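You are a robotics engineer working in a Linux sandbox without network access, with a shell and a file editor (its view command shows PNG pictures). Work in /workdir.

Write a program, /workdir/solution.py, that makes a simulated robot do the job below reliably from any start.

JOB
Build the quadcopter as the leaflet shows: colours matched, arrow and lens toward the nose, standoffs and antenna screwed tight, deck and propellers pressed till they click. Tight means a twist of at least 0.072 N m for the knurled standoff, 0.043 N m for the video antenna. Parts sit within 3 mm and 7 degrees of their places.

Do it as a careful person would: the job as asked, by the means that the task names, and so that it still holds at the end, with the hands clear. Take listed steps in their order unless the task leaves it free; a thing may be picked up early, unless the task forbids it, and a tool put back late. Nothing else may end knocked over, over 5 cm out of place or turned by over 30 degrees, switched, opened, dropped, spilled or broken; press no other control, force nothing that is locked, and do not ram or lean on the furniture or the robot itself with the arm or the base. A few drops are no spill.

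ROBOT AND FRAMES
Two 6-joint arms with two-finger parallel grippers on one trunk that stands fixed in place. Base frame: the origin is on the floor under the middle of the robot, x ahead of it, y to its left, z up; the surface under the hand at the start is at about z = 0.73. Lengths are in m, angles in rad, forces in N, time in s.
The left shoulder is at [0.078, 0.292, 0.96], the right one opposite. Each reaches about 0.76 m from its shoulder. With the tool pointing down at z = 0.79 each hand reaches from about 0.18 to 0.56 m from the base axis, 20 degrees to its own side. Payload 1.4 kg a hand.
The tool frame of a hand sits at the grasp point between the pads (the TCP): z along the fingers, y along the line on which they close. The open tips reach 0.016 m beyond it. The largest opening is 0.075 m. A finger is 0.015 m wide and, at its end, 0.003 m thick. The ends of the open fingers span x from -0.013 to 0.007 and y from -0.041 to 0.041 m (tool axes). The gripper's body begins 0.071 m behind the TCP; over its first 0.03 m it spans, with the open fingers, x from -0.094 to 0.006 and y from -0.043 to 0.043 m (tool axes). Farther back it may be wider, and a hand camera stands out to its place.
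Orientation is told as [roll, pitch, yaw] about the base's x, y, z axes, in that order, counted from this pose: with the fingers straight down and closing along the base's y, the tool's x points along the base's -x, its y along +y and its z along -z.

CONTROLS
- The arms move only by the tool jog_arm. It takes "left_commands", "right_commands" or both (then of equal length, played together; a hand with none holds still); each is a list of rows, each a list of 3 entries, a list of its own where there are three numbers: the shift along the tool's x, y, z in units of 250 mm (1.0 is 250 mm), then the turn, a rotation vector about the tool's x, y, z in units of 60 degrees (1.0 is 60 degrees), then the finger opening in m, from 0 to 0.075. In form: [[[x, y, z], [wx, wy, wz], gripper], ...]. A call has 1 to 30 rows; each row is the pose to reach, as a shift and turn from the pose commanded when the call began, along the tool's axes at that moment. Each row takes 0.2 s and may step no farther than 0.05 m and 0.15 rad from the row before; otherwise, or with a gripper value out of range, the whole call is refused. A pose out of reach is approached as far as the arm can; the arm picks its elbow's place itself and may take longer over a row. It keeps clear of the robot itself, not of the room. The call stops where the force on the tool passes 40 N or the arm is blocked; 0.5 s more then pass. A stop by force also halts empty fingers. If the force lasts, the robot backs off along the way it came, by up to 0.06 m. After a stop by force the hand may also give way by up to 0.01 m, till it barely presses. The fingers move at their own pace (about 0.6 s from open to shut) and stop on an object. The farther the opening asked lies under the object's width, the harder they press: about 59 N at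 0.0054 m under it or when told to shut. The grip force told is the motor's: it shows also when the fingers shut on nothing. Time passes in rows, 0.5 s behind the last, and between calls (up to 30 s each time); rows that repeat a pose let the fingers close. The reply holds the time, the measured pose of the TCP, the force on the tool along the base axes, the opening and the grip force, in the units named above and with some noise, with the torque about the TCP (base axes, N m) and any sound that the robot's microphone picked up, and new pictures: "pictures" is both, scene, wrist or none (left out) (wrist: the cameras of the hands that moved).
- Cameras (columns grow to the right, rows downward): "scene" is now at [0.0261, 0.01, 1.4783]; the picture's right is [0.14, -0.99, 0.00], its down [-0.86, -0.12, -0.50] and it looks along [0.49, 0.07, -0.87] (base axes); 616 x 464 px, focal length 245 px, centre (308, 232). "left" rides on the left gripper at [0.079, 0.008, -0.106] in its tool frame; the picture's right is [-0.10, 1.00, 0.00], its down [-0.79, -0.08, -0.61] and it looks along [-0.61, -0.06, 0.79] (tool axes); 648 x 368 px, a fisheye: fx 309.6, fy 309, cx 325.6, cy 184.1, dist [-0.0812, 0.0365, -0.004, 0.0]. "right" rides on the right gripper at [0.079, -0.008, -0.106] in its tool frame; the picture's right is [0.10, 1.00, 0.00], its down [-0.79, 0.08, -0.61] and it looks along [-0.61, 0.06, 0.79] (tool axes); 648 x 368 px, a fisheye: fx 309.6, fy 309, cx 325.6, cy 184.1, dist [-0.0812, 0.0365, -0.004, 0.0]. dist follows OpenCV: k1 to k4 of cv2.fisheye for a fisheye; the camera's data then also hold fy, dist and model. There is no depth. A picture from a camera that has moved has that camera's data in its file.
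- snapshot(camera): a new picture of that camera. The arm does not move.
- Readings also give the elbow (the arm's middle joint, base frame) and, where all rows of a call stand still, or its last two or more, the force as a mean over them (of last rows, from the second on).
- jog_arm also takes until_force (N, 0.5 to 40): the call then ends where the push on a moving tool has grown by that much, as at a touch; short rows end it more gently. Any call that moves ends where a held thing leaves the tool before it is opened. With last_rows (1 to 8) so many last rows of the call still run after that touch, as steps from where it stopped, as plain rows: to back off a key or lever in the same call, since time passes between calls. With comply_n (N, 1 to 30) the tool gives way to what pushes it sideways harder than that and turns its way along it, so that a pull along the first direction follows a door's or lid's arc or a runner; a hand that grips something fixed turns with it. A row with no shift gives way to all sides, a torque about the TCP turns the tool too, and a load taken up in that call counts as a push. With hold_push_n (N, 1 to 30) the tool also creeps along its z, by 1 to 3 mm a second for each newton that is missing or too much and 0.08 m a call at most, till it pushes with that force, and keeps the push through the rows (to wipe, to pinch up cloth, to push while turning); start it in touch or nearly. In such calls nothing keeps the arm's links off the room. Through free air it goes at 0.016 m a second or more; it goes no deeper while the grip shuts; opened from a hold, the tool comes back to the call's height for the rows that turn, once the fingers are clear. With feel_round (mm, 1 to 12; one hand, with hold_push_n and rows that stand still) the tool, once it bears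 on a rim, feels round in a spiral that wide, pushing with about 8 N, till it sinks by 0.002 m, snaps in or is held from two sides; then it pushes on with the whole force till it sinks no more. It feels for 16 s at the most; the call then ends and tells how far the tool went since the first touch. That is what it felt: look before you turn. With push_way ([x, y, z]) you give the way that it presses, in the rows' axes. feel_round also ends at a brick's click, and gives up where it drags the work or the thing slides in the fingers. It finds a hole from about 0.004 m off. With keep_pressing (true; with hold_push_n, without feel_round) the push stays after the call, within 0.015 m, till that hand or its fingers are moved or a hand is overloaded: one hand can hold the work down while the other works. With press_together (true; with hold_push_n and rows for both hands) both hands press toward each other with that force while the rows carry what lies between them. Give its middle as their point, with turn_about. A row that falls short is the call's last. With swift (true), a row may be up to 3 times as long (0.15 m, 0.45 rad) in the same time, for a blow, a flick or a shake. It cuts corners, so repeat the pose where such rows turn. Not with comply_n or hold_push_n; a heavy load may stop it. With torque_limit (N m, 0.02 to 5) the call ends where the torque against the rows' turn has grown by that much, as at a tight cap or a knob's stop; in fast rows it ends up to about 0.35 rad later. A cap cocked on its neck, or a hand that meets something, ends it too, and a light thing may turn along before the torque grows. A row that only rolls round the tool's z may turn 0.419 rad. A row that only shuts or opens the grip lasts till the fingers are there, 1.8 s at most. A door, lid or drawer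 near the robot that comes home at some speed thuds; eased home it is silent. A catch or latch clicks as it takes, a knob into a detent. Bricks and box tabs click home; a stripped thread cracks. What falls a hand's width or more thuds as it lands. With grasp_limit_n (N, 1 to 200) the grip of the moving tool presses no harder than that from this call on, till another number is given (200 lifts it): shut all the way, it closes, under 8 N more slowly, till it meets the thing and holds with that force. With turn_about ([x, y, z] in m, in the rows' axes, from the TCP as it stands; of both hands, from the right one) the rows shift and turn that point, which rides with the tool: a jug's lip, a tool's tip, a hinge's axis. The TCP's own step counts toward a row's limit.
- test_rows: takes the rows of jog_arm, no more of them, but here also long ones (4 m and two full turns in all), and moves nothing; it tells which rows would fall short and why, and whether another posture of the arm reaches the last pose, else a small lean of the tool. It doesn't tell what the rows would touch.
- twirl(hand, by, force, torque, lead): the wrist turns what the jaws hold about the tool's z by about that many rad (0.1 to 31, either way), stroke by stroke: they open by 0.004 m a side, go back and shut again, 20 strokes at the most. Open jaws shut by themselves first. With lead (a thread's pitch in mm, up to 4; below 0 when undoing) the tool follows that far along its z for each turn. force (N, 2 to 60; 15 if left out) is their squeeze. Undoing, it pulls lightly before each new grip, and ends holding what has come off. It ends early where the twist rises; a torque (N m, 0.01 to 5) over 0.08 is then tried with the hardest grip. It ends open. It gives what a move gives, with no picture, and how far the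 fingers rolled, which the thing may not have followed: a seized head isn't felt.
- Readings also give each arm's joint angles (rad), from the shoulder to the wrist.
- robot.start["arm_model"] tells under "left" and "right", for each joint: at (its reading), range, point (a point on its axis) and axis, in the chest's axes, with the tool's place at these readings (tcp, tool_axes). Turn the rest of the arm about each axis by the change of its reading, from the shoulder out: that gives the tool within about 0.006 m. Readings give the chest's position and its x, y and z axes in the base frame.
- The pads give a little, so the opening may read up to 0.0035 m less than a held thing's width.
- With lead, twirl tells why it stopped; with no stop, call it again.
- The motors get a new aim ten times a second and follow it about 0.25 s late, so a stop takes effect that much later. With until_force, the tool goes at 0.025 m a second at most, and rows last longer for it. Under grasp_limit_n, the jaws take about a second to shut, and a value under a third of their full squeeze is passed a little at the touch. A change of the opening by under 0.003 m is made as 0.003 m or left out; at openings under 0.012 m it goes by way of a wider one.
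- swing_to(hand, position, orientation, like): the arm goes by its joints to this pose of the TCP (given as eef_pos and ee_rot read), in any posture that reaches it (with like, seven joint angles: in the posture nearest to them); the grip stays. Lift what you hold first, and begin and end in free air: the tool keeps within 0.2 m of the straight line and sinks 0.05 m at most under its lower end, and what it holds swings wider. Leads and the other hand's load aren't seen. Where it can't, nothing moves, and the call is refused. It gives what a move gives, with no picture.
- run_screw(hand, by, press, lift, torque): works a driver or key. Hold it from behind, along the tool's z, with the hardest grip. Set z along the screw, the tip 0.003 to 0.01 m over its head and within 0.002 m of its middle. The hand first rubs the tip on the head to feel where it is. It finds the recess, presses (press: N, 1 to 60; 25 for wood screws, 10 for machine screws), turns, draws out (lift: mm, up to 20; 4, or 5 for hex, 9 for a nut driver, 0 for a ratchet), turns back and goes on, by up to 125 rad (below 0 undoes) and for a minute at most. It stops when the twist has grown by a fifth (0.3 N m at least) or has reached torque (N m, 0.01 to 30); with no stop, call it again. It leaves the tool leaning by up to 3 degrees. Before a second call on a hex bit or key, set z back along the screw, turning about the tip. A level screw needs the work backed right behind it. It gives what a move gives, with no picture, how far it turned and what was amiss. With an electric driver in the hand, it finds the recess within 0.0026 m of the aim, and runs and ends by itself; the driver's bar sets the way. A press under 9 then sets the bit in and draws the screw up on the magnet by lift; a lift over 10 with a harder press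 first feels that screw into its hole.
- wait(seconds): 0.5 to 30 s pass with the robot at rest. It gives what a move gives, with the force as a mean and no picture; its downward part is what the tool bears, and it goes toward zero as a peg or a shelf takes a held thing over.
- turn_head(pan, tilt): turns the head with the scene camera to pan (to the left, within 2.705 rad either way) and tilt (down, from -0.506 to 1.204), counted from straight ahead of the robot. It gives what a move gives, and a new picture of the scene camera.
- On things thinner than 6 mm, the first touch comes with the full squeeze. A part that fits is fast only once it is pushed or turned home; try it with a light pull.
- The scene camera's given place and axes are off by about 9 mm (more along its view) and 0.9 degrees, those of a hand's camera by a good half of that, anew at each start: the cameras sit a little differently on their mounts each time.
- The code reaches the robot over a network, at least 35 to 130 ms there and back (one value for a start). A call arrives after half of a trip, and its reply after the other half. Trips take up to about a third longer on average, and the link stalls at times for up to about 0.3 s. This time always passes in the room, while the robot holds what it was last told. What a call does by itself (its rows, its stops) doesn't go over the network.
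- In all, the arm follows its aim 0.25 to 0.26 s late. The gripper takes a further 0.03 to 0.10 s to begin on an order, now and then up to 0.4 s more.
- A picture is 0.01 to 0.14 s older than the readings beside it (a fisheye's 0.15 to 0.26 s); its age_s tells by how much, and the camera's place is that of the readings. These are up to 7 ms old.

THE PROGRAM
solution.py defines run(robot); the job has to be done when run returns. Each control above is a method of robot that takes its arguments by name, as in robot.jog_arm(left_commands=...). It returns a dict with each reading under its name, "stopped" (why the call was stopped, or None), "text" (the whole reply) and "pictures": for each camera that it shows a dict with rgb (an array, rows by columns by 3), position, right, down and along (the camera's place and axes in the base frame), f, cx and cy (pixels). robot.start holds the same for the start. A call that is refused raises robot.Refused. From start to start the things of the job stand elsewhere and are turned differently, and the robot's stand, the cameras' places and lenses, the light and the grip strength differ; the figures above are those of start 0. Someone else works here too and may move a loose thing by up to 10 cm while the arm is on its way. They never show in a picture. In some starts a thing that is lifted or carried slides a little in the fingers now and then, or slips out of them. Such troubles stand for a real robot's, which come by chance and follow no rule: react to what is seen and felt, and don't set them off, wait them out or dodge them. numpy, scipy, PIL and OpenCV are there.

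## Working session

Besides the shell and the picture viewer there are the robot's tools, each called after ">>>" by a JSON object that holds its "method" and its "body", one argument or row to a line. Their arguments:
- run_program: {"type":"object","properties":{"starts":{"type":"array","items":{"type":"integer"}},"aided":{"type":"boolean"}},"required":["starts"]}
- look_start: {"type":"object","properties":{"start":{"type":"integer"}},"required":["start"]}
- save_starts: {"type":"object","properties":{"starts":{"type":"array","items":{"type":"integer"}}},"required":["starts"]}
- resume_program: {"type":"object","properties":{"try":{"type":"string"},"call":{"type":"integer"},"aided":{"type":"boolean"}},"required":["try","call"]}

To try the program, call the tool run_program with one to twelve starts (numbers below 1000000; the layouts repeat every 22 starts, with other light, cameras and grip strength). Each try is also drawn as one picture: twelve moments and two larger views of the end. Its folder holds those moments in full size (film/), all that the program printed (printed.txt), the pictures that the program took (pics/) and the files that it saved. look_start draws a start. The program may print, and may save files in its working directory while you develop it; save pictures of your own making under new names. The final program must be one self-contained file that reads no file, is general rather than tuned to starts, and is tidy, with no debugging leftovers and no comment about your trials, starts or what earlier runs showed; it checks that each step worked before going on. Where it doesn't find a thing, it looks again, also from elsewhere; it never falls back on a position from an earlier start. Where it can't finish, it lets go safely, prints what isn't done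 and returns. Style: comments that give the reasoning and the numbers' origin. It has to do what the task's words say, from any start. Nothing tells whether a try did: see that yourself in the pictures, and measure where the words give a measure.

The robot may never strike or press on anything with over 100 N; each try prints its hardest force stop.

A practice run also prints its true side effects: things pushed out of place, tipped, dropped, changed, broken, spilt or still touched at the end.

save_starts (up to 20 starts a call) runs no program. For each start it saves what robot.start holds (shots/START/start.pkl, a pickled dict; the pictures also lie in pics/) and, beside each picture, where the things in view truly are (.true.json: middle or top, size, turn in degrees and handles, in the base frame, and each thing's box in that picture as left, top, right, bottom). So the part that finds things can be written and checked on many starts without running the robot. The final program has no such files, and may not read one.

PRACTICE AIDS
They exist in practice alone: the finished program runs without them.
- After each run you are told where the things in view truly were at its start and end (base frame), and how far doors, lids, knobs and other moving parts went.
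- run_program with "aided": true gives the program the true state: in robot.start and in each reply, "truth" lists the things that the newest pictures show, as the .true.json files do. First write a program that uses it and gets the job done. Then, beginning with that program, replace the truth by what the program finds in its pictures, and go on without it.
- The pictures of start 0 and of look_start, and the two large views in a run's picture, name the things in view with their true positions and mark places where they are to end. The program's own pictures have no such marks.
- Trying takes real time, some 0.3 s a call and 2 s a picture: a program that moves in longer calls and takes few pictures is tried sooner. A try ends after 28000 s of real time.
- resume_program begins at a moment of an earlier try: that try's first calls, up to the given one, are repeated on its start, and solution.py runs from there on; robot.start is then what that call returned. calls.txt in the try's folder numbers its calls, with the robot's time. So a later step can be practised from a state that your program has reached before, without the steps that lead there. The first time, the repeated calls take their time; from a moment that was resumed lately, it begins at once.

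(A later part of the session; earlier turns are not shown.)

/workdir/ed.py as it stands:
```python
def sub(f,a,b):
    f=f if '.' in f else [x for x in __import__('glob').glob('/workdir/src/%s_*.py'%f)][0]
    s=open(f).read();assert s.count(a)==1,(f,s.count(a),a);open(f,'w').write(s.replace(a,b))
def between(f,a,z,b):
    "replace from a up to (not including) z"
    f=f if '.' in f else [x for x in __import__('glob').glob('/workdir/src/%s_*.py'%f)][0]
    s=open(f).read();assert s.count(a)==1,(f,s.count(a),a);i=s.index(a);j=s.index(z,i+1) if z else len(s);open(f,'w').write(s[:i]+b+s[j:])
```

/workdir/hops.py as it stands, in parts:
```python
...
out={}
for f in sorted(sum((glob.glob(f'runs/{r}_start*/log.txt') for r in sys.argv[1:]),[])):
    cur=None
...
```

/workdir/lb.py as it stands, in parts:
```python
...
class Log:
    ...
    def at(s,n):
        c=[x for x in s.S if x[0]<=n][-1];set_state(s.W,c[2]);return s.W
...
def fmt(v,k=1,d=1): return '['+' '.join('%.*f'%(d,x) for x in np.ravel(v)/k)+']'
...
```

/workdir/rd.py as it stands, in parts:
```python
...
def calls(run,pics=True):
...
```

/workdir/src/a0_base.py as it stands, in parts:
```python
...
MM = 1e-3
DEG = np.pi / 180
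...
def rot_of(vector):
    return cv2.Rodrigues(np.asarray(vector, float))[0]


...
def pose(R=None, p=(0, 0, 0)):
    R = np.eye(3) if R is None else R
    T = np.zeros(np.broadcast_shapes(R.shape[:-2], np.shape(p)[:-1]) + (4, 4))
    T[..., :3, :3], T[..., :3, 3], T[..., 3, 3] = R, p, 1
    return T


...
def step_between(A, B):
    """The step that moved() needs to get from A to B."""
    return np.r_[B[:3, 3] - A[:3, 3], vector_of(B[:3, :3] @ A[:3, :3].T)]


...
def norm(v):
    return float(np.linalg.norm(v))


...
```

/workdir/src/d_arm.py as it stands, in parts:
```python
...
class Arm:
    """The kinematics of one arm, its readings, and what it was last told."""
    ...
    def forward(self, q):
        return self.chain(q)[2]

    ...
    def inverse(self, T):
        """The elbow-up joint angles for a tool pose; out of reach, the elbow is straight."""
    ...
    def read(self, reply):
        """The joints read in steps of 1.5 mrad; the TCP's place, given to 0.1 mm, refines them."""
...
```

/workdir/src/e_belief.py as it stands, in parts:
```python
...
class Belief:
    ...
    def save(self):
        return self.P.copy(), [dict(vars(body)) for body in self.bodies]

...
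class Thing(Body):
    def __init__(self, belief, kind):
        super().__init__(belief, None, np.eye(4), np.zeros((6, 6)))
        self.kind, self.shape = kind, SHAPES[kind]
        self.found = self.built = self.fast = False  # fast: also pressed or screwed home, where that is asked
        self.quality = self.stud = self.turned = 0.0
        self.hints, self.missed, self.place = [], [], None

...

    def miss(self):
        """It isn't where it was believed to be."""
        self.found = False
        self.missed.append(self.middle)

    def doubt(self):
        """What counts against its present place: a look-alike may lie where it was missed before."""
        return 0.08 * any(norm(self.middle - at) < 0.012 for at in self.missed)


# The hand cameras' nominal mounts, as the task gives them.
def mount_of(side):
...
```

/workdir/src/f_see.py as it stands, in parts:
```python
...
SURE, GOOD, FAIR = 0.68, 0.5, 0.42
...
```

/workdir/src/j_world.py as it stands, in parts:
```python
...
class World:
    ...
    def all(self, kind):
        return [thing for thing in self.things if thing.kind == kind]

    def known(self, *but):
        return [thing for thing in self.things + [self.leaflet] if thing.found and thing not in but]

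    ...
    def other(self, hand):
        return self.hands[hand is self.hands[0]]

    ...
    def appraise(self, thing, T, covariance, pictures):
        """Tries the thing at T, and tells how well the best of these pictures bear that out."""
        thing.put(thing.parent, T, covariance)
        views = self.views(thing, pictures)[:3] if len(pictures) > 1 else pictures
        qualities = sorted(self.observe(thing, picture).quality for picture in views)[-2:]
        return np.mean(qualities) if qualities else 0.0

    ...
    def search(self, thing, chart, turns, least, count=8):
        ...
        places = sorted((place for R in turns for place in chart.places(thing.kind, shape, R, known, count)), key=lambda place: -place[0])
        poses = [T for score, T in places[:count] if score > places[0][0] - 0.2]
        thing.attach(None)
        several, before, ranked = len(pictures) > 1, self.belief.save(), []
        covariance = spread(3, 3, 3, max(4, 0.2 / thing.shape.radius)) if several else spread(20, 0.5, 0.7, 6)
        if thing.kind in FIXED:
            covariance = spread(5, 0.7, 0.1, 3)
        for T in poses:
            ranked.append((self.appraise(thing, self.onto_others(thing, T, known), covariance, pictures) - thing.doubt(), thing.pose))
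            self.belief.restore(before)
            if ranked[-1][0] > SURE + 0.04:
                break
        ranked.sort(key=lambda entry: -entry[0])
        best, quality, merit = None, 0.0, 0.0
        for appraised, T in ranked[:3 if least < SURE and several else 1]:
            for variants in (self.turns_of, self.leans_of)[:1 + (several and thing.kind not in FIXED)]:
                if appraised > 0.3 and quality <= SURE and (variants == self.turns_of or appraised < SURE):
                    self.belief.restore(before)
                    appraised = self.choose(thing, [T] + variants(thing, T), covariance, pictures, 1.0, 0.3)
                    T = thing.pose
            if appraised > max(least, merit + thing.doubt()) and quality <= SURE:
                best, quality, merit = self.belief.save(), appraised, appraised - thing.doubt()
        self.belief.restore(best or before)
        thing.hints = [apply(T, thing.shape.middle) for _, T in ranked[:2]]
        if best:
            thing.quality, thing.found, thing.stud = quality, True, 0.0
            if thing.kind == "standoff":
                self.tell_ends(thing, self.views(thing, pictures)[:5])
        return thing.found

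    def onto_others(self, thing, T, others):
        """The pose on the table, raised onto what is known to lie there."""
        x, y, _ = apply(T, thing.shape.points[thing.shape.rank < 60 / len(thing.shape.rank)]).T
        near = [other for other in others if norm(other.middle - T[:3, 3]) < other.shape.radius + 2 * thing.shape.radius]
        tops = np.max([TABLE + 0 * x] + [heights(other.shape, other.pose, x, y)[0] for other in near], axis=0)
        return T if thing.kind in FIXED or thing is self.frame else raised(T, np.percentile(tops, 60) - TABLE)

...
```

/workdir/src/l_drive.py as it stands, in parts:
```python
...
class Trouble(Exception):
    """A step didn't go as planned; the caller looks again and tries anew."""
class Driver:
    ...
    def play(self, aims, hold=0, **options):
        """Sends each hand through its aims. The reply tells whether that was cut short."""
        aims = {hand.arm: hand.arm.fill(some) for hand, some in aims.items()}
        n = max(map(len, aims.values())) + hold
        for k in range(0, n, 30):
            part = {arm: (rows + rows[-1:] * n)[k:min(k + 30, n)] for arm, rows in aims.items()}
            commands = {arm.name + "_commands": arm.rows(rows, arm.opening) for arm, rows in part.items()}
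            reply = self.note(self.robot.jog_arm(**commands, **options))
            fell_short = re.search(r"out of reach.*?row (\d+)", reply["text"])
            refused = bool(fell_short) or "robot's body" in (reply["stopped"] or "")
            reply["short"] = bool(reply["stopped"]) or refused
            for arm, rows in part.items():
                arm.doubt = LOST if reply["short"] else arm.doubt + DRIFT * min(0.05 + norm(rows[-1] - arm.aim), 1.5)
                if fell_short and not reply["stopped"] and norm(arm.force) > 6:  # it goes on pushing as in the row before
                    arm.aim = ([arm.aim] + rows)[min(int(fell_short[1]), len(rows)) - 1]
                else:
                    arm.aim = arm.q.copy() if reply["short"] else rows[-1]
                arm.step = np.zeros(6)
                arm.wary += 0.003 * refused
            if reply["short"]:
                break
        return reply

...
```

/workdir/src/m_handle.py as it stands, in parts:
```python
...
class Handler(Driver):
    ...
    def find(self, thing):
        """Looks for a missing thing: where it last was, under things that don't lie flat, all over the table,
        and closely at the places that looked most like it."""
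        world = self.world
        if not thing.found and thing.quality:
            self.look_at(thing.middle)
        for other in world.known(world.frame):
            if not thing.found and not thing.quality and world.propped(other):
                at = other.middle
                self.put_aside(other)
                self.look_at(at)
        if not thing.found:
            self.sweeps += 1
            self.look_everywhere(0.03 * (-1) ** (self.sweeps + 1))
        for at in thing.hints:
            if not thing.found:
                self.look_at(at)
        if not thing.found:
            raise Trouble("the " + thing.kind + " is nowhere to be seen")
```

```bash
cd /workdir && cat > e1.py <<'E'
exec(open('lb.py').read())
import glob,os,re
rows=[]
for d in sorted(glob.glob('runs/02[01]_start*')+glob.glob('runs/01[89]_start*')):
    r=d[5:].replace('start','')
    C={(c[5] if len(c)>5 else i):c for i,c in enumerate(calls(d[5:],False))}
    L=open(d+'/log.txt').read().split('\n')
    for l in L:
        m=re.match(r'(\d+) \d+\s+leant (11|19|27|33) ',l)
        if not m: continue
        n,f=int(m[1]),int(m[2]);k={11:0,19:1,27:2,33:3}[f];c=C[n];h='left' if 'left_commands' in c[1] else 'right'
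        arm=Arm(h,C[n-k-1][2]);q=arm.q;T=arm.forward(q);T0=T
        for j in range(n-k,n+1):
            row=C[j][1][h+'_commands'][-1];T=T@pose(rot_of(np.array(row[1])*60*DEG),np.array(row[0])*.25)
        arm.read(c[2]);s=step_between(T0,T)
        rows.append((norm(s[:3])/MM,norm(s[3:])/DEG,f,bool(c[2]['stopped']),arm.force[2],c[2].get('heard'),r,n,np.abs(arm.inverse(T)-q).max()/DEG,(c[2]['stopped'] or '')[:18]))
rows.sort()
for x in rows:
    if x[0]>68 or x[3]: print('%.0f mm %.1f deg f%d stop=%d F%.1f %s %s %d maxjoint %.1f %s'%x)
print(len(rows))
E
./py e1.py
```

```text
70 mm 11.5 deg f19 stop=0 F18.6 snap 020_126 944 maxjoint 5.3 
70 mm 9.2 deg f19 stop=0 F19.5 snap 020_123 993 maxjoint 5.6 
71 mm 10.8 deg f19 stop=0 F18.1 snap 021_116 1017 maxjoint 5.9 
72 mm 12.1 deg f11 stop=0 F11.8 None 019_71 1007 maxjoint 5.6 
72 mm 10.2 deg f19 stop=0 F20.2 snap 020_118 1010 maxjoint 5.8 
73 mm 13.0 deg f11 stop=0 F10.7 None 021_116 1120 maxjoint 7.4 
73 mm 13.1 deg f19 stop=0 F18.3 snap 020_126 1048 maxjoint 7.3 
73 mm 13.1 deg f19 stop=0 F18.4 snap 019_71 901 maxjoint 5.1 
74 mm 14.3 deg f19 stop=0 F19.6 snap 019_91 1081 maxjoint 7.5 
74 mm 10.2 deg f19 stop=0 F19.1 snap 021_136 1092 maxjoint 6.1 
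75 mm 12.9 deg f19 stop=0 F20.9 snap 019_71 966 maxjoint 5.1 
76 mm 14.8 deg f27 stop=0 F25.6 snap 020_111 1008 maxjoint 13.9 
78 mm 11.6 deg f19 stop=0 F17.9 snap 019_68 1050 maxjoint 6.8 
79 mm 14.8 deg f11 stop=0 F11.7 None 021_119 1025 maxjoint 8.1 
81 mm 13.2 deg f19 stop=0 F19.2 snap 019_91 1128 maxjoint 7.0 
83 mm 13.6 deg f19 stop=0 F18.7 snap 019_91 1209 maxjoint 7.2 
83 mm 13.5 deg f11 stop=0 F11.3 snap 019_91 1105 maxjoint 6.0 
87 mm 14.3 deg f11 stop=0 F13.2 None 021_116 1209 maxjoint 7.3 
87 mm 15.1 deg f11 stop=0 F12.6 None 020_126 1009 maxjoint 8.6 
87 mm 14.0 deg f19 stop=0 F20.1 snap 020_118 1028 maxjoint 6.6 
87 mm 14.2 deg f11 stop=0 F11.1 None 020_118 1082 maxjoint 5.7 
88 mm 13.9 deg f19 stop=0 F17.7 None 021_116 1136 maxjoint 7.5 
88 mm 14.4 deg f11 stop=0 F12.0 None 020_114 827 maxjoint 6.8 
89 mm 13.7 deg f19 stop=0 F17.9 snap 020_111 963 maxjoint 6.2 
91 mm 15.1 deg f11 stop=0 F12.8 None 021_136 985 maxjoint 7.9 
92 mm 15.0 deg f19 stop=0 F19.1 snap 019_68 935 maxjoint 5.8 
94 mm 16.1 deg f19 stop=0 F18.7 snap 021_116 1174 maxjoint 7.0 
95 mm 13.7 deg f19 stop=0 F18.3 snap 021_122 1107 maxjoint 6.2 
99 mm 15.1 deg f19 stop=0 F18.6 snap 019_68 1094 maxjoint 6.8 
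99 mm 16.7 deg f19 stop=0 F18.9 snap 020_111 983 maxjoint 7.6 
100 mm 18.7 deg f19 stop=0 F18.0 snap 020_123 894 maxjoint 9.9 
105 mm 18.3 deg f19 stop=0 F18.3 snap 021_119 911 maxjoint 7.6 
111 mm 19.8 deg f19 stop=0 F20.6 snap 021_136 1145 maxjoint 9.7 
113 mm 20.8 deg f19 stop=0 F18.3 None 021_117 993 maxjoint 11.5 
114 mm 20.0 deg f19 stop=0 F19.6 snap 020_114 993 maxjoint 9.4 
123 mm 19.5 deg f27 stop=0 F25.1 None 021_116 1137 maxjoint 10.6 
123 mm 20.5 deg f19 stop=0 F19.3 snap 019_71 1008 maxjoint 8.9 
124 mm 21.9 deg f19 stop=0 F19.2 None 021_116 1121 maxjoint 11.4 
136 mm 25.1 deg f19 stop=1 F3.0 snap 021_119 1026 maxjoint 13.1 stopped in row 5 (
144 mm 23.9 deg f19 stop=0 F19.8 snap 020_114 828 maxjoint 10.9 
145 mm 23.8 deg f19 stop=1 F3.3 snap 020_118 1083 maxjoint 9.4 stopped in row 5 (
146 mm 25.7 deg f19 stop=1 F5.4 snap 020_126 1010 maxjoint 14.2 stopped in row 5 (
147 mm 24.5 deg f19 stop=1 F3.9 snap 021_116 1210 maxjoint 12.1 stopped in row 5 (
154 mm 25.8 deg f19 stop=1 F2.7 snap 021_136 986 maxjoint 13.1 stopped in row 5 (
157 mm 29.3 deg f27 stop=0 F22.9 snap 021_117 994 maxjoint 15.7 
144
```

```bash
cd /workdir && grep -n -E "TROUBLE|STEP|missing|look_at|look_every|found" runs/021_start136/log.txt | cut -c1-150 | head -70; cat > e1.py <<'E'
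exec(open('lb.py').read())
L=Log('021_136')
W=L.at(40)
for t in W.all('standoff'): print(t.found,'%.2f'%t.quality,fmt(t.middle,MM),fmt(t.pose[:3,2],1,2))
E
./py e1.py
```

```text
1:0 0 STEP set_up cpu 1
2:32 27 found 
3:32 27 STEP red arm cpu 19
51:85 137 STEP red arm cpu 31
80:110 176 STEP blue arm cpu 33
102:127 203 STEP blue arm cpu 35
123:152 245 TROUBLE the blue arm has slipped out
124:152 245 STEP blue arm cpu 38
125:154 248  look_at [378 12 793]
129:162 274  missing []
151:179 303 STEP clamp plate cpu 43
173:197 331 STEP standoff cpu 46
238:289 549 STEP standoff cpu 53
323:401 783 STEP standoff cpu 61
330:410 803 TROUBLE the fingers missed the standoff
331:410 803 STEP standoff cpu 63
332:411 804  look_at [455 -427 736]
336:421 824  missing []
360:450 885  look_at [576 -340 739]
364:460 908  missing []
367:460 908 TROUBLE no grip fits the standoff
368:460 908 STEP standoff cpu 80
369:460 908  look_at [651 -423 735]
373:469 925  missing []
375:469 925 TROUBLE no grip fits the standoff
376:469 925 STEP standoff cpu 83
377:469 925  look_at [650 -423 737]
381:478 942  missing []
387:486 959 TROUBLE a finger met something at the standoff
388:486 959 STEP standoff cpu 86
396:496 983  look_at [347 -382 736]
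400:505 1005  missing []
487:616 1242 STEP standoff cpu 101
496:626 1268  look_at [539 -382 736]
500:636 1291  missing []
628:785 1579 STEP power board cpu 116
653:802 1607 STEP flight controller cpu 120
690:841 1679 STEP receiver cpu 127
718:861 1711 STEP nose camera cpu 131
760:899 1785 STEP antenna cpu 136
815:966 1927 STEP deck cpu 143
838:990 1971 STEP battery cpu 147
846:1003 2006  look_at [678 -381 743]
850:1013 2025  missing []
857:1018 2034 TROUBLE a finger met something at the battery
858:1018 2034 STEP battery cpu 157
881:1038 2063 STEP red propeller cpu 159
899:1061 2106 STEP red propeller cpu 160
929:1096 2154 STEP blue propeller cpu 162
947:1113 2184 STEP blue propeller cpu 164
955:1123 2214  look_at [636 442 739]
959:1131 2231  missing []
978:1149 2260 STEP confirm cpu 172
999:1157 2283 STEP withdraw cpu 174
True 0.82 [338.4 -90.8 735.9] [-0.11 -0.99 -0.00]
True 0.80 [467.6 -226.0 735.8] [0.87 0.49 0.00]
True 0.81 [659.4 -426.4 736.0] [-0.40 -0.92 0.00]
True 0.71 [454.1 -426.0 736.0] [1.00 0.02 0.00]
```

```bash
cd /workdir && sed -n 323,400p runs/021_start136/log.txt | grep -v "fit fingers" | cut -c1-170; cat > e1.py <<'E'
exec(open('lb.py').read())
L=Log('021_136')
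for n in (401,411,421,460,469,478,505,616,636):
    W=L.at(n);print(n)
    for t in W.all('standoff'):
        if not t.built: print('  ',t.found,'%.2f'%t.quality,fmt(t.middle,MM),fmt(t.pose[:3,2],1,2))
E
./py e1.py
```

```text
401 783 STEP standoff cpu 61
401 783  plan standoff [454 -426 736] right lean 38 cost 36.9 to None [377 -105 736] pad [0.0 -7.2 18.0] w 36
404 797   look right gap 51.7 F [-1.0 -0.1 0.8]
406 798     fit standoff q0.50 n58  [1.3 -2.0 1.4][0.3 0.0 -0.2]
406 798     fit standoff q0.50 n58  [0.0 0.0 0.0][0.0 0.0 0.0]
408 801    descended 1 [-0.0 0.9 -0.5] F [-1.3 0.5 1.6]
410 803 TROUBLE the fingers missed the standoff
410 803 STEP standoff cpu 63
411 804  look_at [455 -427 736]
413 812   look right gap 40.0 F [-1.8 0.2 -0.3]
416 817   look right gap 40.0 F [-1.6 0.2 -0.1]
419 823   look right gap 40.0 F [-2.4 -0.3 -0.6]
421 824  missing []
421 824  plan antenna [620 -323 773] right lean 23 cost 6.0 to None [360 -30 730] pad [0.0 0.0 62.1] w 15
422 836   look right gap 31.0 F [-4.2 0.5 -0.4]
423 836     fit antenna q0.85 n89  [0.6 0.3 0.1][0.0 -0.0 0.5]
426 840    descended 1 [-1.6 1.6 -2.2] F [-3.0 0.7 0.2]
427 842  gripped, gap 14.6 of 15.0
429 848   look right gap 14.6 F [-1.4 -1.8 -0.3]
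431 849     fit antenna q0.60 n113  [-0.2 -0.2 -0.0][0.1 0.6 -0.0]
433 852    descended 1 [-1.0 -0.5 2.5] F [-0.8 -1.1 4.4]
436 855   look right gap 20.5 F [-0.1 -0.1 -1.4]
438 856     fit antenna q0.88 n90  [-0.7 0.5 0.1][-0.3 -0.1 -0.8]
439 864   look right gap 11.5 F [-3.7 0.0 1.2]
441 866     fit standoff q0.84 n33 SHIFT [2.1 -2.8 4.5][0.5 -3.4 -2.7]
442 871   look right gap 11.5 F [-3.3 -0.6 0.7]
444 872     fit standoff q0.65 n64  [-2.1 1.9 0.8][-1.5 -0.6 -0.9]
444 872  SLIDE standoff [661 -425 739] by [-85 85 0] right lean 56 roll -56
446 876    descended 1 [-1.1 0.7 -2.0] F [-2.1 -0.2 1.5]
447 877    leant 2 F [0.6 0.5 2.8] moved [2.3 0.8 -2.0]
448 883    pushed 2 F [2.1 0.6 0.0] M [0.05 -0.05 0.02] miss [1.1 1.1 -6.6][1.3 -0.1 0.1] gap 11.5 turned 0.0
450 885  look_at [576 -340 739]
451 890   look right gap 39.6 F [2.2 -0.1 -0.2]
455 900   look right gap 39.6 F [-2.6 -1.0 -0.3]
459 908   look right gap 39.6 F [-0.0 -0.3 -0.5]
460 908  missing []
460 908  slid [-9 1 -4]
460 908  plan standoff [651 -423 735] left lean 88 cost inf to 0 [412 155 754] pad [0.0 0.0 6.3] w 12
460 908 TROUBLE no grip fits the standoff
460 908 STEP standoff cpu 80
460 908  look_at [651 -423 735]
461 914   look right gap 39.6 F [-3.0 0.2 -0.3]
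464 919   look right gap 39.6 F [-2.9 -0.9 -0.2]
467 924   look right gap 39.6 F [1.9 0.1 -0.2]
469 925  missing []
469 925  plan standoff [650 -423 737] left lean 84 cost inf to 0 [412 155 754] pad [0.0 0.0 6.3] w 12
469 925 TROUBLE no grip fits the standoff
469 925 STEP standoff cpu 83
469 925  look_at [650 -423 737]
470 931   look right gap 39.6 F [-4.0 0.2 -0.4]
473 936   look right gap 39.6 F [-2.4 -0.7 -0.0]
476 941   look right gap 39.6 F [2.1 0.1 -0.5]
478 942  missing []
478 942  plan standoff [458 -427 736] right lean 38 cost 39.7 to None [317 -23 736] pad [0.0 -6.1 18.0] w 36
480 952   look right gap 51.7 F [-2.7 -0.8 1.1]
482 953     fit standoff q0.57 n59  [1.5 -0.2 1.2][1.2 -0.0 -1.6]
486 959    descended 3 [-0.4 0.8 3.5] F [-4.7 0.0 8.0]
486 959 TROUBLE a finger met something at the standoff
486 959 STEP standoff cpu 86
488 969   look right gap 11.5 F [-1.7 -0.4 0.8]
490 970     fit standoff q0.59 n79  [0.0 -0.2 -0.0][0.0 0.4 0.2]
490 970  SLIDE standoff [458 -428 736] by [-111 46 0] right lean 57 roll -57
492 974    descended 1 [2.3 1.2 1.6] F [-0.6 0.0 1.8]
493 975    leant 2 F [-0.8 0.4 3.6] moved [0.4 1.0 -0.6]
494 981    pushed 2 F [1.0 0.7 0.0] M [-0.07 0.05 0.04] miss [-0.4 1.4 -3.1][0.6 -0.2 -0.3] gap 11.5 turned 0.0
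496 983  look_at [347 -382 736]
497 989   look right gap 39.6 F [1.1 0.3 -0.1]
500 997   look right gap 39.6 F [1.9 0.2 0.0]
503 1004   look right gap 39.6 F [-1.3 -0.1 -0.4]
505 1005  missing []
401
   True 0.81 [659.2 -426.5 736.0] [-0.40 -0.92 0.00]
   True 0.71 [454.0 -425.8 736.0] [1.00 0.02 0.00]
411
   True 0.81 [659.3 -426.6 736.0] [-0.40 -0.92 0.00]
   False 0.71 [454.8 -426.8 735.9] [1.00 0.02 0.00]
421
   True 0.81 [662.3 -426.7 735.9] [-0.34 -0.94 0.00]
   True 0.78 [655.8 -419.3 740.9] [-0.52 -0.84 0.15]
460
   True 0.81 [652.1 -423.5 735.9] [-0.33 -0.94 0.00]
   False 0.78 [651.4 -423.3 735.3] [-0.34 -0.94 0.03]
469
   True 0.81 [651.1 -423.7 735.9] [-0.35 -0.94 0.00]
   False 0.78 [649.7 -423.1 736.6] [-0.41 -0.91 0.10]
478
   True 0.81 [651.3 -423.6 735.9] [-0.35 -0.94 0.01]
   True 0.81 [457.6 -427.1 736.0] [1.00 -0.02 -0.00]
505
   True 0.81 [651.2 -423.5 735.9] [-0.35 -0.94 0.01]
   True 0.80 [391.1 -390.7 735.9] [0.99 0.14 0.00]
616
   True 0.81 [651.1 -423.6 735.9] [-0.35 -0.94 0.01]
636
   True 0.85 [546.6 -390.7 735.9] [-0.27 -0.96 -0.00]
```

```bash
cd /workdir && cp -r src src_bak10 && cat > e2.py <<'E'
from ed import *
# twins
sub('j',"""            ranked.append((self.appraise(thing, self.onto_others(thing, T, known), covariance, pictures) - thing.doubt(), thing.pose))""",
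"""            ranked.append((self.appraise(thing, self.onto_others(thing, T, known), covariance, pictures) - self.doubt(thing), thing.pose))""")
sub('j',"""            if appraised > max(least, merit + thing.doubt()) and quality <= SURE:
                best, quality, merit = self.belief.save(), appraised, appraised - thing.doubt()""",
"""            if appraised > max(least, merit + self.doubt(thing)) and quality <= SURE:
                best, quality, merit = self.belief.save(), appraised, appraised - self.doubt(thing)""")
sub('j',"""    def onto_others(self""","""    def doubt(self, thing):
        \"\"\"What counts against the thing's present place: a look-alike may lie where it was missed before,
        and where another of its kind is known, it is that one.\"\"\"
        twins = [other for other in self.known(thing) if other.kind == thing.kind and norm(other.middle - thing.middle) < 0.015]
        return len(twins) + 0.08 * any(norm(thing.middle - at) < 0.012 for at in thing.missed)

    def onto_others(self""")
between('e',"""    def miss(self):""","""# The hand cameras' nominal""",'''    def miss(self):
        """It isn't where it was believed to be."""
        self.found = self.built = False
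        self.missed.append(self.middle)


''')
sub('e',"""        self.found = self.built = self.fast = False  # fast: also pressed or screwed home, where that is asked
""","""        self.found = self.built = self.fast = False  # fast: also pressed or screwed home, where that is asked
        self.clicked = False
""")
sub('m',"""        if not thing.found:
            raise Trouble("the " + thing.kind + " is nowhere to be seen")""","""        if not thing.found:
            self.task = None if thing is self.task else self.task  # others of its kind go first
            raise Trouble("the " + thing.kind + " is nowhere to be seen")""")
E
./py e2.py; grep -n "\.miss()\|\.doubt()\|\.found = \|\.found, " src/*.py
```

```text
src/e_belief.py:104:        self.found = self.built = self.fast = False  # fast: also pressed or screwed home, where that is asked
src/e_belief.py:118:        self.found = self.built = False
src/j_world.py:180:            thing.quality, thing.found, thing.stud = quality, True, 0.0
src/j_world.py:284:            thing.found, thing.quality = False, 0.0
src/j_world.py:286:        self.leaflet.found = True
src/j_world.py:311:                thing.found = False
src/j_world.py:315:            thing.found = True
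src/m_handle.py:28:            thing.miss()
src/m_handle.py:93:                thing.found = thing.built  # another look may show more room
src/m_handle.py:115:        thing.local, thing.found = shifted(thing.pose, by), False
src/m_handle.py:136:                thing.miss()
src/m_handle.py:209:                hand.held, thing.found = None, thing.built
src/m_handle.py:232:            thing.found = False
src/n_build.py:58:            self.task = min((thing for thing in world.all(kind) if not thing.fast), key=lambda thing: (not thing.found, norm(thing.middle - world.frame.middle)))
src/n_build.py:212:                thing.built = thing.found = False
src/n_build.py:273:        thing.found, thing.built, thing.fast = True, True, fast
src/n_build.py:285:                thing.found, thing.quality = True, quality
src/n_build.py:295:            world.frame.found = False
src/n_build.py:301:                thing.found = thing.built = thing.fast = False
```

```bash
cd /workdir && cat src/k_plan.py
```

```text
# ---------------------------------------------------------------------------
# Plans: which hand and grip, where to set a thing down in between, where to build.
# ---------------------------------------------------------------------------

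HOVER = 0.045  # a hand looks from this far above where it is to go
RELEASE = 0.0016  # between a finger and the thing that it lets go


def leaning(poses):
    """The cost of a hand's lean, and of one finger standing lower than the other."""
    lean, roll = np.arccos(np.clip(-poses[..., 2, 2], -1, 1)), np.arcsin(np.minimum(np.abs(poses[..., 2, 1]), 1))
    cost = (np.maximum(lean - 10 * DEG, 0) / (30 * DEG)) ** 2 + (roll / (16 * DEG)) ** 2
    return np.where((lean < 64 * DEG) & (roll < 40 * DEG), cost, np.inf)


def posture(world, ground, hand, tools, gaps, push=0):
    """The cost of the arm's posture at each tool pose and above it, with the other arm parked. For a push (N)
    the arm is aimed well past its place, and the robot must allow that posture too."""
    q, other, gaps = hand.joints_for(tools), world.other(hand).arm, np.broadcast_to(gaps, len(tools))
    cost = strain(hand, q, gaps)
    i = np.flatnonzero(np.isfinite(cost))
    balls = hand.arm.balls(q[i])
    cost[i] = np.maximum(cost[i], strain(hand, hand.joints_for(raised(tools[i], HOVER)), gaps[i]))
    if push:
        cost[i] += np.minimum(strain(hand, q[i] + hand.arm.bend(q[i], PAD_MIDDLE, push), gaps[i], -0.05), 10) / 2
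    cost[i[ground.bars(balls) | (between_arms(balls, other.balls(other.parked)) < 0.01)]] = np.inf
    return cost


def best_few(costs, count):
    i = np.argsort(costs)[:count]
    return i[np.isfinite(costs[i])]


def footprint():
    """Points all over the frame with its arms on, and where the fingers will hold these."""
    arms = [(r, w) for r in range(45, 141, 12) for w in (-8, 8)] + [(MOTOR, 15), (MOTOR, -15), (58, 18), (58, -18)]
    body = [(x, y) for x in (-18, 0, 18) for y in range(-88, 80, 11)] + [(x, y) for x in (-36, 36) for y in (-24, -8, 8, 24)]
    flat = np.vstack([body] + [np.array(arms) @ rot_z(a)[:2, :2].T for a in DIAGONALS])
    return np.c_[flat, np.zeros(len(flat))] * MM


FOOTPRINT = footprint()


def rooms(world, sites, things):
    """How far the quadcopter, built at each site, stays from each of the things."""
    cells = None
    for thing in things:
        ground = Ground(thing.pieces(), (0.1, -0.5), (0.7, 0.5))
        if cells is None:
            cells = ground.cells(FOOTPRINT @ sites[:, :3, :3].transpose(0, 2, 1) + sites[:, None, :3, 3])
        yield ground.room()[cells].min(axis=1) if ground.top.any() else np.ones(len(sites))


def choose_sites(world):
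    """Poses for the frame and their costs: clear of what is fixed, with few things to be put aside, with the
    screws where a hand can turn them upright (0.47 m from its shoulder) and the motors in reach and over the table.
    The things to be screwed lie on the right and the propellers on the left."""
    x, y, yaw = (v.ravel() for v in np.meshgrid(np.arange(0.29, 0.495, 0.01), np.arange(-0.3, 0.305, 0.01), np.arange(36) * 10 * DEG))
    sites = np.concatenate([world.frame.pose[None], pose(rot_z(yaw), np.c_[x, y, TABLE + 0 * x])])
    cost = np.r_[0, np.full(len(x), 1.0)]
    screws, motors = CORNERS + [(0, -79)], [(MOTOR * np.cos(a), MOTOR * np.sin(a)) for a in DIAGONALS]
    for points, far, scale in ((screws, 0.42, 0.025), (motors, 0.5, 0.05)):
        at = (sites[:, :2, :2] @ np.transpose(points) * MM).transpose(0, 2, 1) + sites[:, None, :2, 3]
        reach = distances(at, np.array([hand.arm.base[:2] for hand in world.hands]))
        awkward = (np.maximum(reach - far, 0) / scale) ** 2 + (np.maximum(0.3 - reach, 0) / 0.04) ** 2
        cost += (awkward + ((1, 0) if points is screws else (0, 1))).min(axis=2).max(axis=1)
    cost += (np.maximum(world.table[0] - SHAPES["table"].high[0] + 0.03 - at[..., 0].min(axis=1), 0) / 0.005) ** 2
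    cost += (np.maximum(SHELF[0] + 0.125 - at[..., 0].min(axis=1), 0) / 0.012) ** 2
    keep = np.r_[0, np.flatnonzero(cost < 16)]
    sites, cost, things = sites[keep], cost[keep], world.known(world.frame)
    for thing, room in zip(things, rooms(world, sites, things)):
        if thing.kind in FIXED + ("antenna",):
            cost += np.where(room < 0.006, np.inf, 3 * np.maximum(1 - room / (0.08 if thing is world.leaflet else 0.03), 0) ** 2)
        else:
            cost += np.clip((0.03 - room) / 0.018, 0, 1) ** 2 * 1.5
    chosen = [0]
    for i in best_few(cost, 3000):
        if len(chosen) < 12 and all(abs(wrap(yaw_of(sites[i]) - yaw_of(sites[k]))) > 15 * DEG for k in chosen[1:]):
            chosen.append(i)
    return sites[chosen], cost[chosen]


def rakes():
    """The tool's poses, leaning every way, that have the lowest fingertip at the origin; and the hand's skin at each."""
    turns = np.array([rot_z(a * np.pi / 12) @ rot_y(-lean * DEG) @ rot_z(b * np.pi / 4) @ DOWN
                      for lean in (10, 25, 37, 46, 52, 57) for a in range(24) for b in range(8)])
    skin = (SKIN[:, :3] + np.outer(SKIN[:, 3], (0, RAKE_GAP / 2, 0))) @ turns.transpose(0, 2, 1)
    heights = np.where(SKIN[:, 4] < 0.012, skin[..., 2], np.inf)
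    lowest = (heights < heights.min(axis=1, keepdims=True) + 0.001)[..., None]
    tips = (skin * lowest).sum(axis=1) / lowest.sum(axis=1)
    keep = (skin[..., 2] - tips[:, 2:]).min(axis=1) > -0.015
    return pose(turns, -tips)[keep], (skin - tips[:, None])[keep].astype(np.float32)


RAKE_GAP, RAKE_LENGTHS = 0.012, [4, 6, 9, 12]  # m, cm
RAKES, RAKE_SKIN = rakes()


class Plan:
    def __init__(self, cost=np.inf, hand=None, grip=None, width=None, goal=None, number=None):
        """goal: where this grip takes the thing; number: which of the targets that is, or None for a stop on the way."""
        self.cost, self.hand, self.grip, self.width, self.goal, self.number = cost, hand, grip, width, goal, number


class Planner:
    """Weighs all the grips on one thing."""

    def __init__(self, world, thing, shunned=(), gone=()):
        """shunned: (hand, tool pose) that have failed; gone: things to leave out of account."""
        self.world, self.thing, self.shunned = world, thing, shunned
        self.grips, self.widths, self.costs = grips(thing.kind)
        self.ground = world.ground(thing, *gone)

    @cached_property
    def starts(self):
        """Each hand's costs of the grips on the thing where it lies."""
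        own = self.costs + self.alone(self.thing.pose)
        return {hand: self.reach(hand, self.thing.pose[None], own, SPARE)[0] for hand in self.world.hands}

    def alone(self, T):
        """The costs that the thing's own shape and its tilt give the grips."""
        tools, middle = T @ self.grips, apply(T, self.thing.shape.middle)[:2]
        cost = leaning(tools)
        i = np.flatnonzero(np.isfinite(cost) & (self.thing.parent not in self.world.hands))
        cost[i] += 0.3 * Ground([(self.thing.shape, T)], middle - 0.15, middle + 0.15).cramp(tools[i], self.widths[i] + 2 * SPARE)
        return cost

    def posture(self, hand, tools, gaps, push=0):
        cost = np.concatenate([posture(self.world, self.ground, hand, tools[k:k + 4000], gaps[k:k + 4000], push)
                               for k in range(0, len(tools) + 1, 4000)])
        for failed, T in self.shunned:
            if failed is hand:
                near = (np.linalg.norm(tools[:, :3, 3] - T[:3, 3], axis=1) < 0.04) * (tools[:, :3, :3] * T[:3, :3]).sum(axis=(1, 2))
                cost += 4 * np.exp((near - 3) / 0.15)
        return cost

    def reach(self, hand, poses, costs, spare, within=np.inf, push=0):
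        """The costs, with those of taking each grip on the thing at each of the poses. The best postures have their
        room checked first, and no more once they can't come within so much of the best."""
        i = np.flatnonzero(np.isfinite(costs))
        tools, gaps = (poses[:, None] @ self.grips[i]).reshape(-1, 4, 4), np.tile(self.widths[i], len(poses)) + 2 * spare
        rough = np.tile(costs[i], len(poses)) + self.posture(hand, tools, gaps, push)
        order, full = best_few(rough, 15000), np.full(len(rough), np.inf)
        for k in range(0, len(order), 500):
            j = order[k:k + 500]
            if full.min() + within < rough[j[0]]:
                break
            full[j] = rough[j] + self.ground.cramp(tools[j], gaps[j])
        result = np.full((len(poses), len(costs)), np.inf)
        result[:, i] = full.reshape(len(poses), len(i))
        return result

    def sampled(self, poses, costs, spare, among=800):
        """Each hand's costs at the poses, for a sample of the better grips only."""
        few = {hand: np.where(np.isin(np.arange(len(some)), best_few(some, among)[::7]), some, np.inf) for hand, some in costs.items()}
        return {hand: self.reach(hand, poses, some, spare) for hand, some in few.items()}

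    def best(self, costs, goals, numbers):
        """The cheapest plan, from each hand's costs by goal and grip."""
        hand = min(costs, key=lambda hand: costs[hand].min())
        k, g = np.unravel_index(costs[hand].argmin(), costs[hand].shape)
        return Plan(costs[hand][k, g], hand, self.grips[g], self.widths[g], goals[k], numbers[k])

    def stops(self, R):
        """Poses for the thing, so turned, at a few free places away from where the quadcopter is built, and their costs.
        The best places have room around them and are in easy reach of both hands."""
        world, ground, shape = self.world, self.ground, self.thing.shape
        turns = pose(rot_z(np.arange(12) * np.pi / 6)) @ resting(shape, R)
        outlines = shape.points[shape.rank < 80 / len(shape.rank)] @ turns[:, :3, :3].transpose(0, 2, 1) + turns[:, None, :3, 3]
        at = np.stack(np.meshgrid(np.arange(0.25, 0.7, 0.01), np.arange(-0.55, 0.55, 0.01), TABLE), axis=-1).reshape(-1, 3)
        free = ground.room(apply(world.site, FOOTPRINT) if world.site is not None else None, world.table)
        at = at[free[ground.cells(at)] > 0.01]
        room = np.stack([free[ground.cells(at[:, None] + outline)].min(axis=1) for outline in outlines], axis=1)
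        reach = np.abs(distances(at[:, :2], np.array([hand.arm.base[:2] for hand in world.hands])) - 0.37)
        cost = ((reach.min(axis=1) / 0.1) ** 2 + reach.max(axis=1) / 0.15 + (np.maximum(SHELF[0] + 0.19 - at[:, 0], 0) / 0.05) ** 2
                + np.linalg.norm(at - self.thing.middle, axis=1))
        cost = np.where(room > 0.008, cost[:, None] + np.maximum(0.05 - room, 0) / 0.02, np.inf)
        spots, left = [], cost.min(axis=1)
        while len(spots) < 7 and np.isfinite(left).any():
            spots.append(left.argmin())
            left[np.linalg.norm(at - at[spots[-1]], axis=1) < 0.07] = np.inf
        i, k = np.nonzero(np.isfinite(cost[spots]))
        return shifted(turns[k], at[spots][i]), (cost[spots][i, k] - cost.min(initial=99)) / 2

    def by_way_of(self, R, ends):
        """The best plan to set the thing down so turned. ends: each hand's costs of the grips at the targets."""
        stops, awkward = self.stops(R)
        if not len(stops):
            return Plan()
        own = self.alone(stops[0])
        # Where no grip leads on to a target, a stop that is more upright and nearer is still a step ahead.
        onward = np.full(len(stops), 25 + 10 * np.arccos(np.clip(R[2, 2], -1, 1))) if ends else np.zeros(len(stops))
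        for costs in self.sampled(stops, {hand: costs + own for hand, costs in ends.items()}, SPARE).values():
            onward = np.minimum(onward, costs.min(axis=1))
        there = self.sampled(stops, {hand: costs + own for hand, costs in self.starts.items()}, RELEASE)
        return self.best({hand: costs + (onward + awkward)[:, None] + 3 for hand, costs in there.items()}, stops, [None] * len(stops))

    def rests(self):
        """The ways in which the thing can lie, each as near to its present turn as its symmetry allows."""
        return [max(R @ spins(self.thing.kind), key=lambda R: R[2] @ self.thing.pose[2, :3]) for R in rests(self.thing.kind)]

    def aside(self):
        """A plan to put the thing out of the way as it lies."""
        return self.by_way_of(max(self.rests(), key=lambda R: R[2] @ self.thing.pose[2, :3]), {})

    def from_hand(self, hand):
        """A plan to set down what the hand already holds, in any way that it can lie."""
        self.grips, self.widths, self.costs = inv(self.thing.local)[None], np.array([hand.width]), np.zeros(1)
        self.starts = {hand: self.costs}
        plan = min((self.by_way_of(R, {}) for R in self.rests()), key=lambda plan: plan.cost)
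        return plan if np.isfinite(plan.cost) else self.by_way_of(self.thing.pose[:3, :3], {})

    def onto(self, targets, extra=0):
        """A plan to take the thing to one of the targets, or a step toward it."""
        own = self.alone(targets[0])
        if self.thing.kind in SCREWED:
            own[:-24] = np.inf
        extra, push = np.reshape(extra, (-1, 1)), 22 * (self.thing.kind in PRESSED)
        direct = {hand: self.reach(hand, targets, start + own, RELEASE, 0, push) + extra for hand, start in self.starts.items()}
        plan = self.best(direct, targets, range(len(targets)))
        if plan.cost > 12:
            ends = {hand: (self.reach(hand, targets, self.costs + own, RELEASE, 1, push) + extra).min(axis=0) for hand in self.starts}
            for k, R in enumerate(self.rests()):
                if k == 1:  # from here on, a grip that sets the thing upright somewhere is good enough
                    righting = self.costs + self.alone(raised(resting(self.thing.shape, rests(self.thing.kind)[0]), TABLE)) + 8
                    ends = {hand: np.minimum(costs, righting) for hand, costs in ends.items()}
                if R[2, 2] > min(self.thing.pose[2, 2], 0.9) - 0.3 and plan.cost > 12 + 12 * (k > 0):
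                    plan = min(plan, self.by_way_of(R, ends), key=lambda plan: plan.cost)
        return plan

    def at_rest(self):
        """A plan to grip the thing and leave it where it is."""
        return self.best({hand: costs[None] for hand, costs in self.starts.items()}, [self.thing.pose], [0])

    def ways_out(self):
        """Straight ways on which the thing can slide, by direction and length, and the costs of gripping it at their ends."""
        thing, table = self.thing, self.world.table[:2]
        ways = (rot_z(np.arange(16) * np.pi / 8)[:, None, :, 0] * np.c_[RAKE_LENGTHS] * 0.01).reshape(-1, 3)
        outline = apply(thing.pose, thing.shape.points[thing.shape.rank < 150 / len(thing.shape.rank)])
        swept = outline + ways[:, None, None] * np.linspace(0.1, 1.1, 21)[:, None, None]
        blocked = (self.ground.top[self.ground.cells(swept)] * 1e-4 + TABLE > swept[..., 2] + 0.0015).mean(axis=(1, 2)) > 0.002
        ends = thing.middle[:2] + ways[:, :2]
        inside = (SHAPES["table"].high[:2] - np.abs(ends - table)).min(axis=1)
        # Where there is no grip yet, nearer to the hands' best reach and farther from the edge is still a step ahead.
        reach = np.abs(distances(ends, np.array([hand.arm.base[:2] for hand in self.world.hands])) - 0.37).min(axis=1)
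        cost = 12 + reach / 0.015 + np.maximum(0.1 - inside, 0) / 0.005
        own = self.costs + self.alone(thing.pose)
        for costs in self.sampled(shifted(thing.pose, ways), dict.fromkeys(self.world.hands, own), SPARE, 3000).values():
            cost = np.minimum(cost, costs.min(axis=1) + reach / 0.05)
        return ways.reshape(16, 4, 3), np.where(blocked | (inside < 0.02), np.inf, cost).reshape(16, 4)

    def hooks(self, way):
        """Tool poses at which the fingers reach down behind the thing, to draw it along that way, and their costs: the
        farther they would have to rise to slip over it, also when they land up to 6 mm short, and the more nearly they
        bear in line with its weight, the better."""
        shape, T = self.thing.shape, self.thing.pose
        weight, near = apply(T, centre_of_mass(shape)), SKIN[:, 4] < 0.03
        own = Ground([(shape, T)], weight[:2] - 0.2, weight[:2] + 0.2)
        spots = np.r_[weight[:2], TABLE] - np.outer(np.arange(-0.01, shape.radius + 0.025, 0.002), way)
        lifts = np.stack([own.top[own.cells(RAKE_SKIN[:, near] + spot)] * np.float32(1e-4) - RAKE_SKIN[:, near, 2] for spot in spots], axis=1)
        lift = np.maximum(lifts.max(axis=2), 0.002)
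        short = np.stack([np.pad(lift, ((0, 0), (k, 0)), "edge")[:, :len(spots)] for k in range(11)])
        cost = np.tensordot((4, 4, 3, 1), np.exp((short - np.maximum.accumulate(short[::-1])[::-1])[:4] / 0.003), 1)
        i, j = np.nonzero((cost < 8.5) & (np.arange(len(spots)) <= (cost - 2 * spots @ way / 0.01).argmin(axis=1)[:, None]))
        bearing = lifts[i, j - 4] > lift[i, j - 4, None] - 0.001
        aside = np.abs((np.cross(RAKE_SKIN[i][:, near], way)[..., 2] * bearing).sum(axis=1)) / np.maximum(bearing.sum(axis=1), 1)
        at = spots[j] + lift[i, j, None] * UP
        clear = own.passes(RAKE_SKIN[i][:, ~near] + at[:, None], 0 * SKIN[~near, 4]) > 1
        digging = np.maximum(RAKES[i, :3, 2] @ way, 0)  # a finger that points the way jams against the table
        return shifted(RAKES[i], at)[clear], (2 * cost[i, j] + aside / 0.003 + 2 * (1 + RAKES[i, 2, 2]) + 25 * digging)[clear]

    def rake(self):
        """A plan to draw the thing along the table with the fingers behind it. They reach farther so than any grip
        does, as the hand can lie over on its side, and they need little room."""
        plan, (ways, onward) = Plan(), self.ways_out()
        for k in best_few(onward.min(axis=1), 7):
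            tools, awkward = self.hooks(unit(ways[k, 0]))
            for hand in self.world.hands:
                cost = awkward + self.posture(hand, tools, np.full(len(tools), RAKE_GAP))
                i = best_few(cost, 1000)
                cost = cost[i] + self.ground.cramp(tools[i], RAKE_GAP)
                for T, first in zip(tools[i[best_few(cost, 15)]], np.sort(cost)):
                    path = shifted(T, np.outer(np.arange(1, 13) * 0.01, unit(ways[k, 0])))
                    worst = np.maximum.accumulate(posture(self.world, self.ground, hand, path, RAKE_GAP) / 2 + self.ground.cramp(path, RAKE_GAP))
                    total = first + worst[np.array(RAKE_LENGTHS) - 1] + onward[k]
                    if total.min() < plan.cost:
                        plan = Plan(total.min(), hand, inv(self.thing.pose) @ T, 0.0, shifted(self.thing.pose, ways[k, total.argmin()]))
        return plan
```

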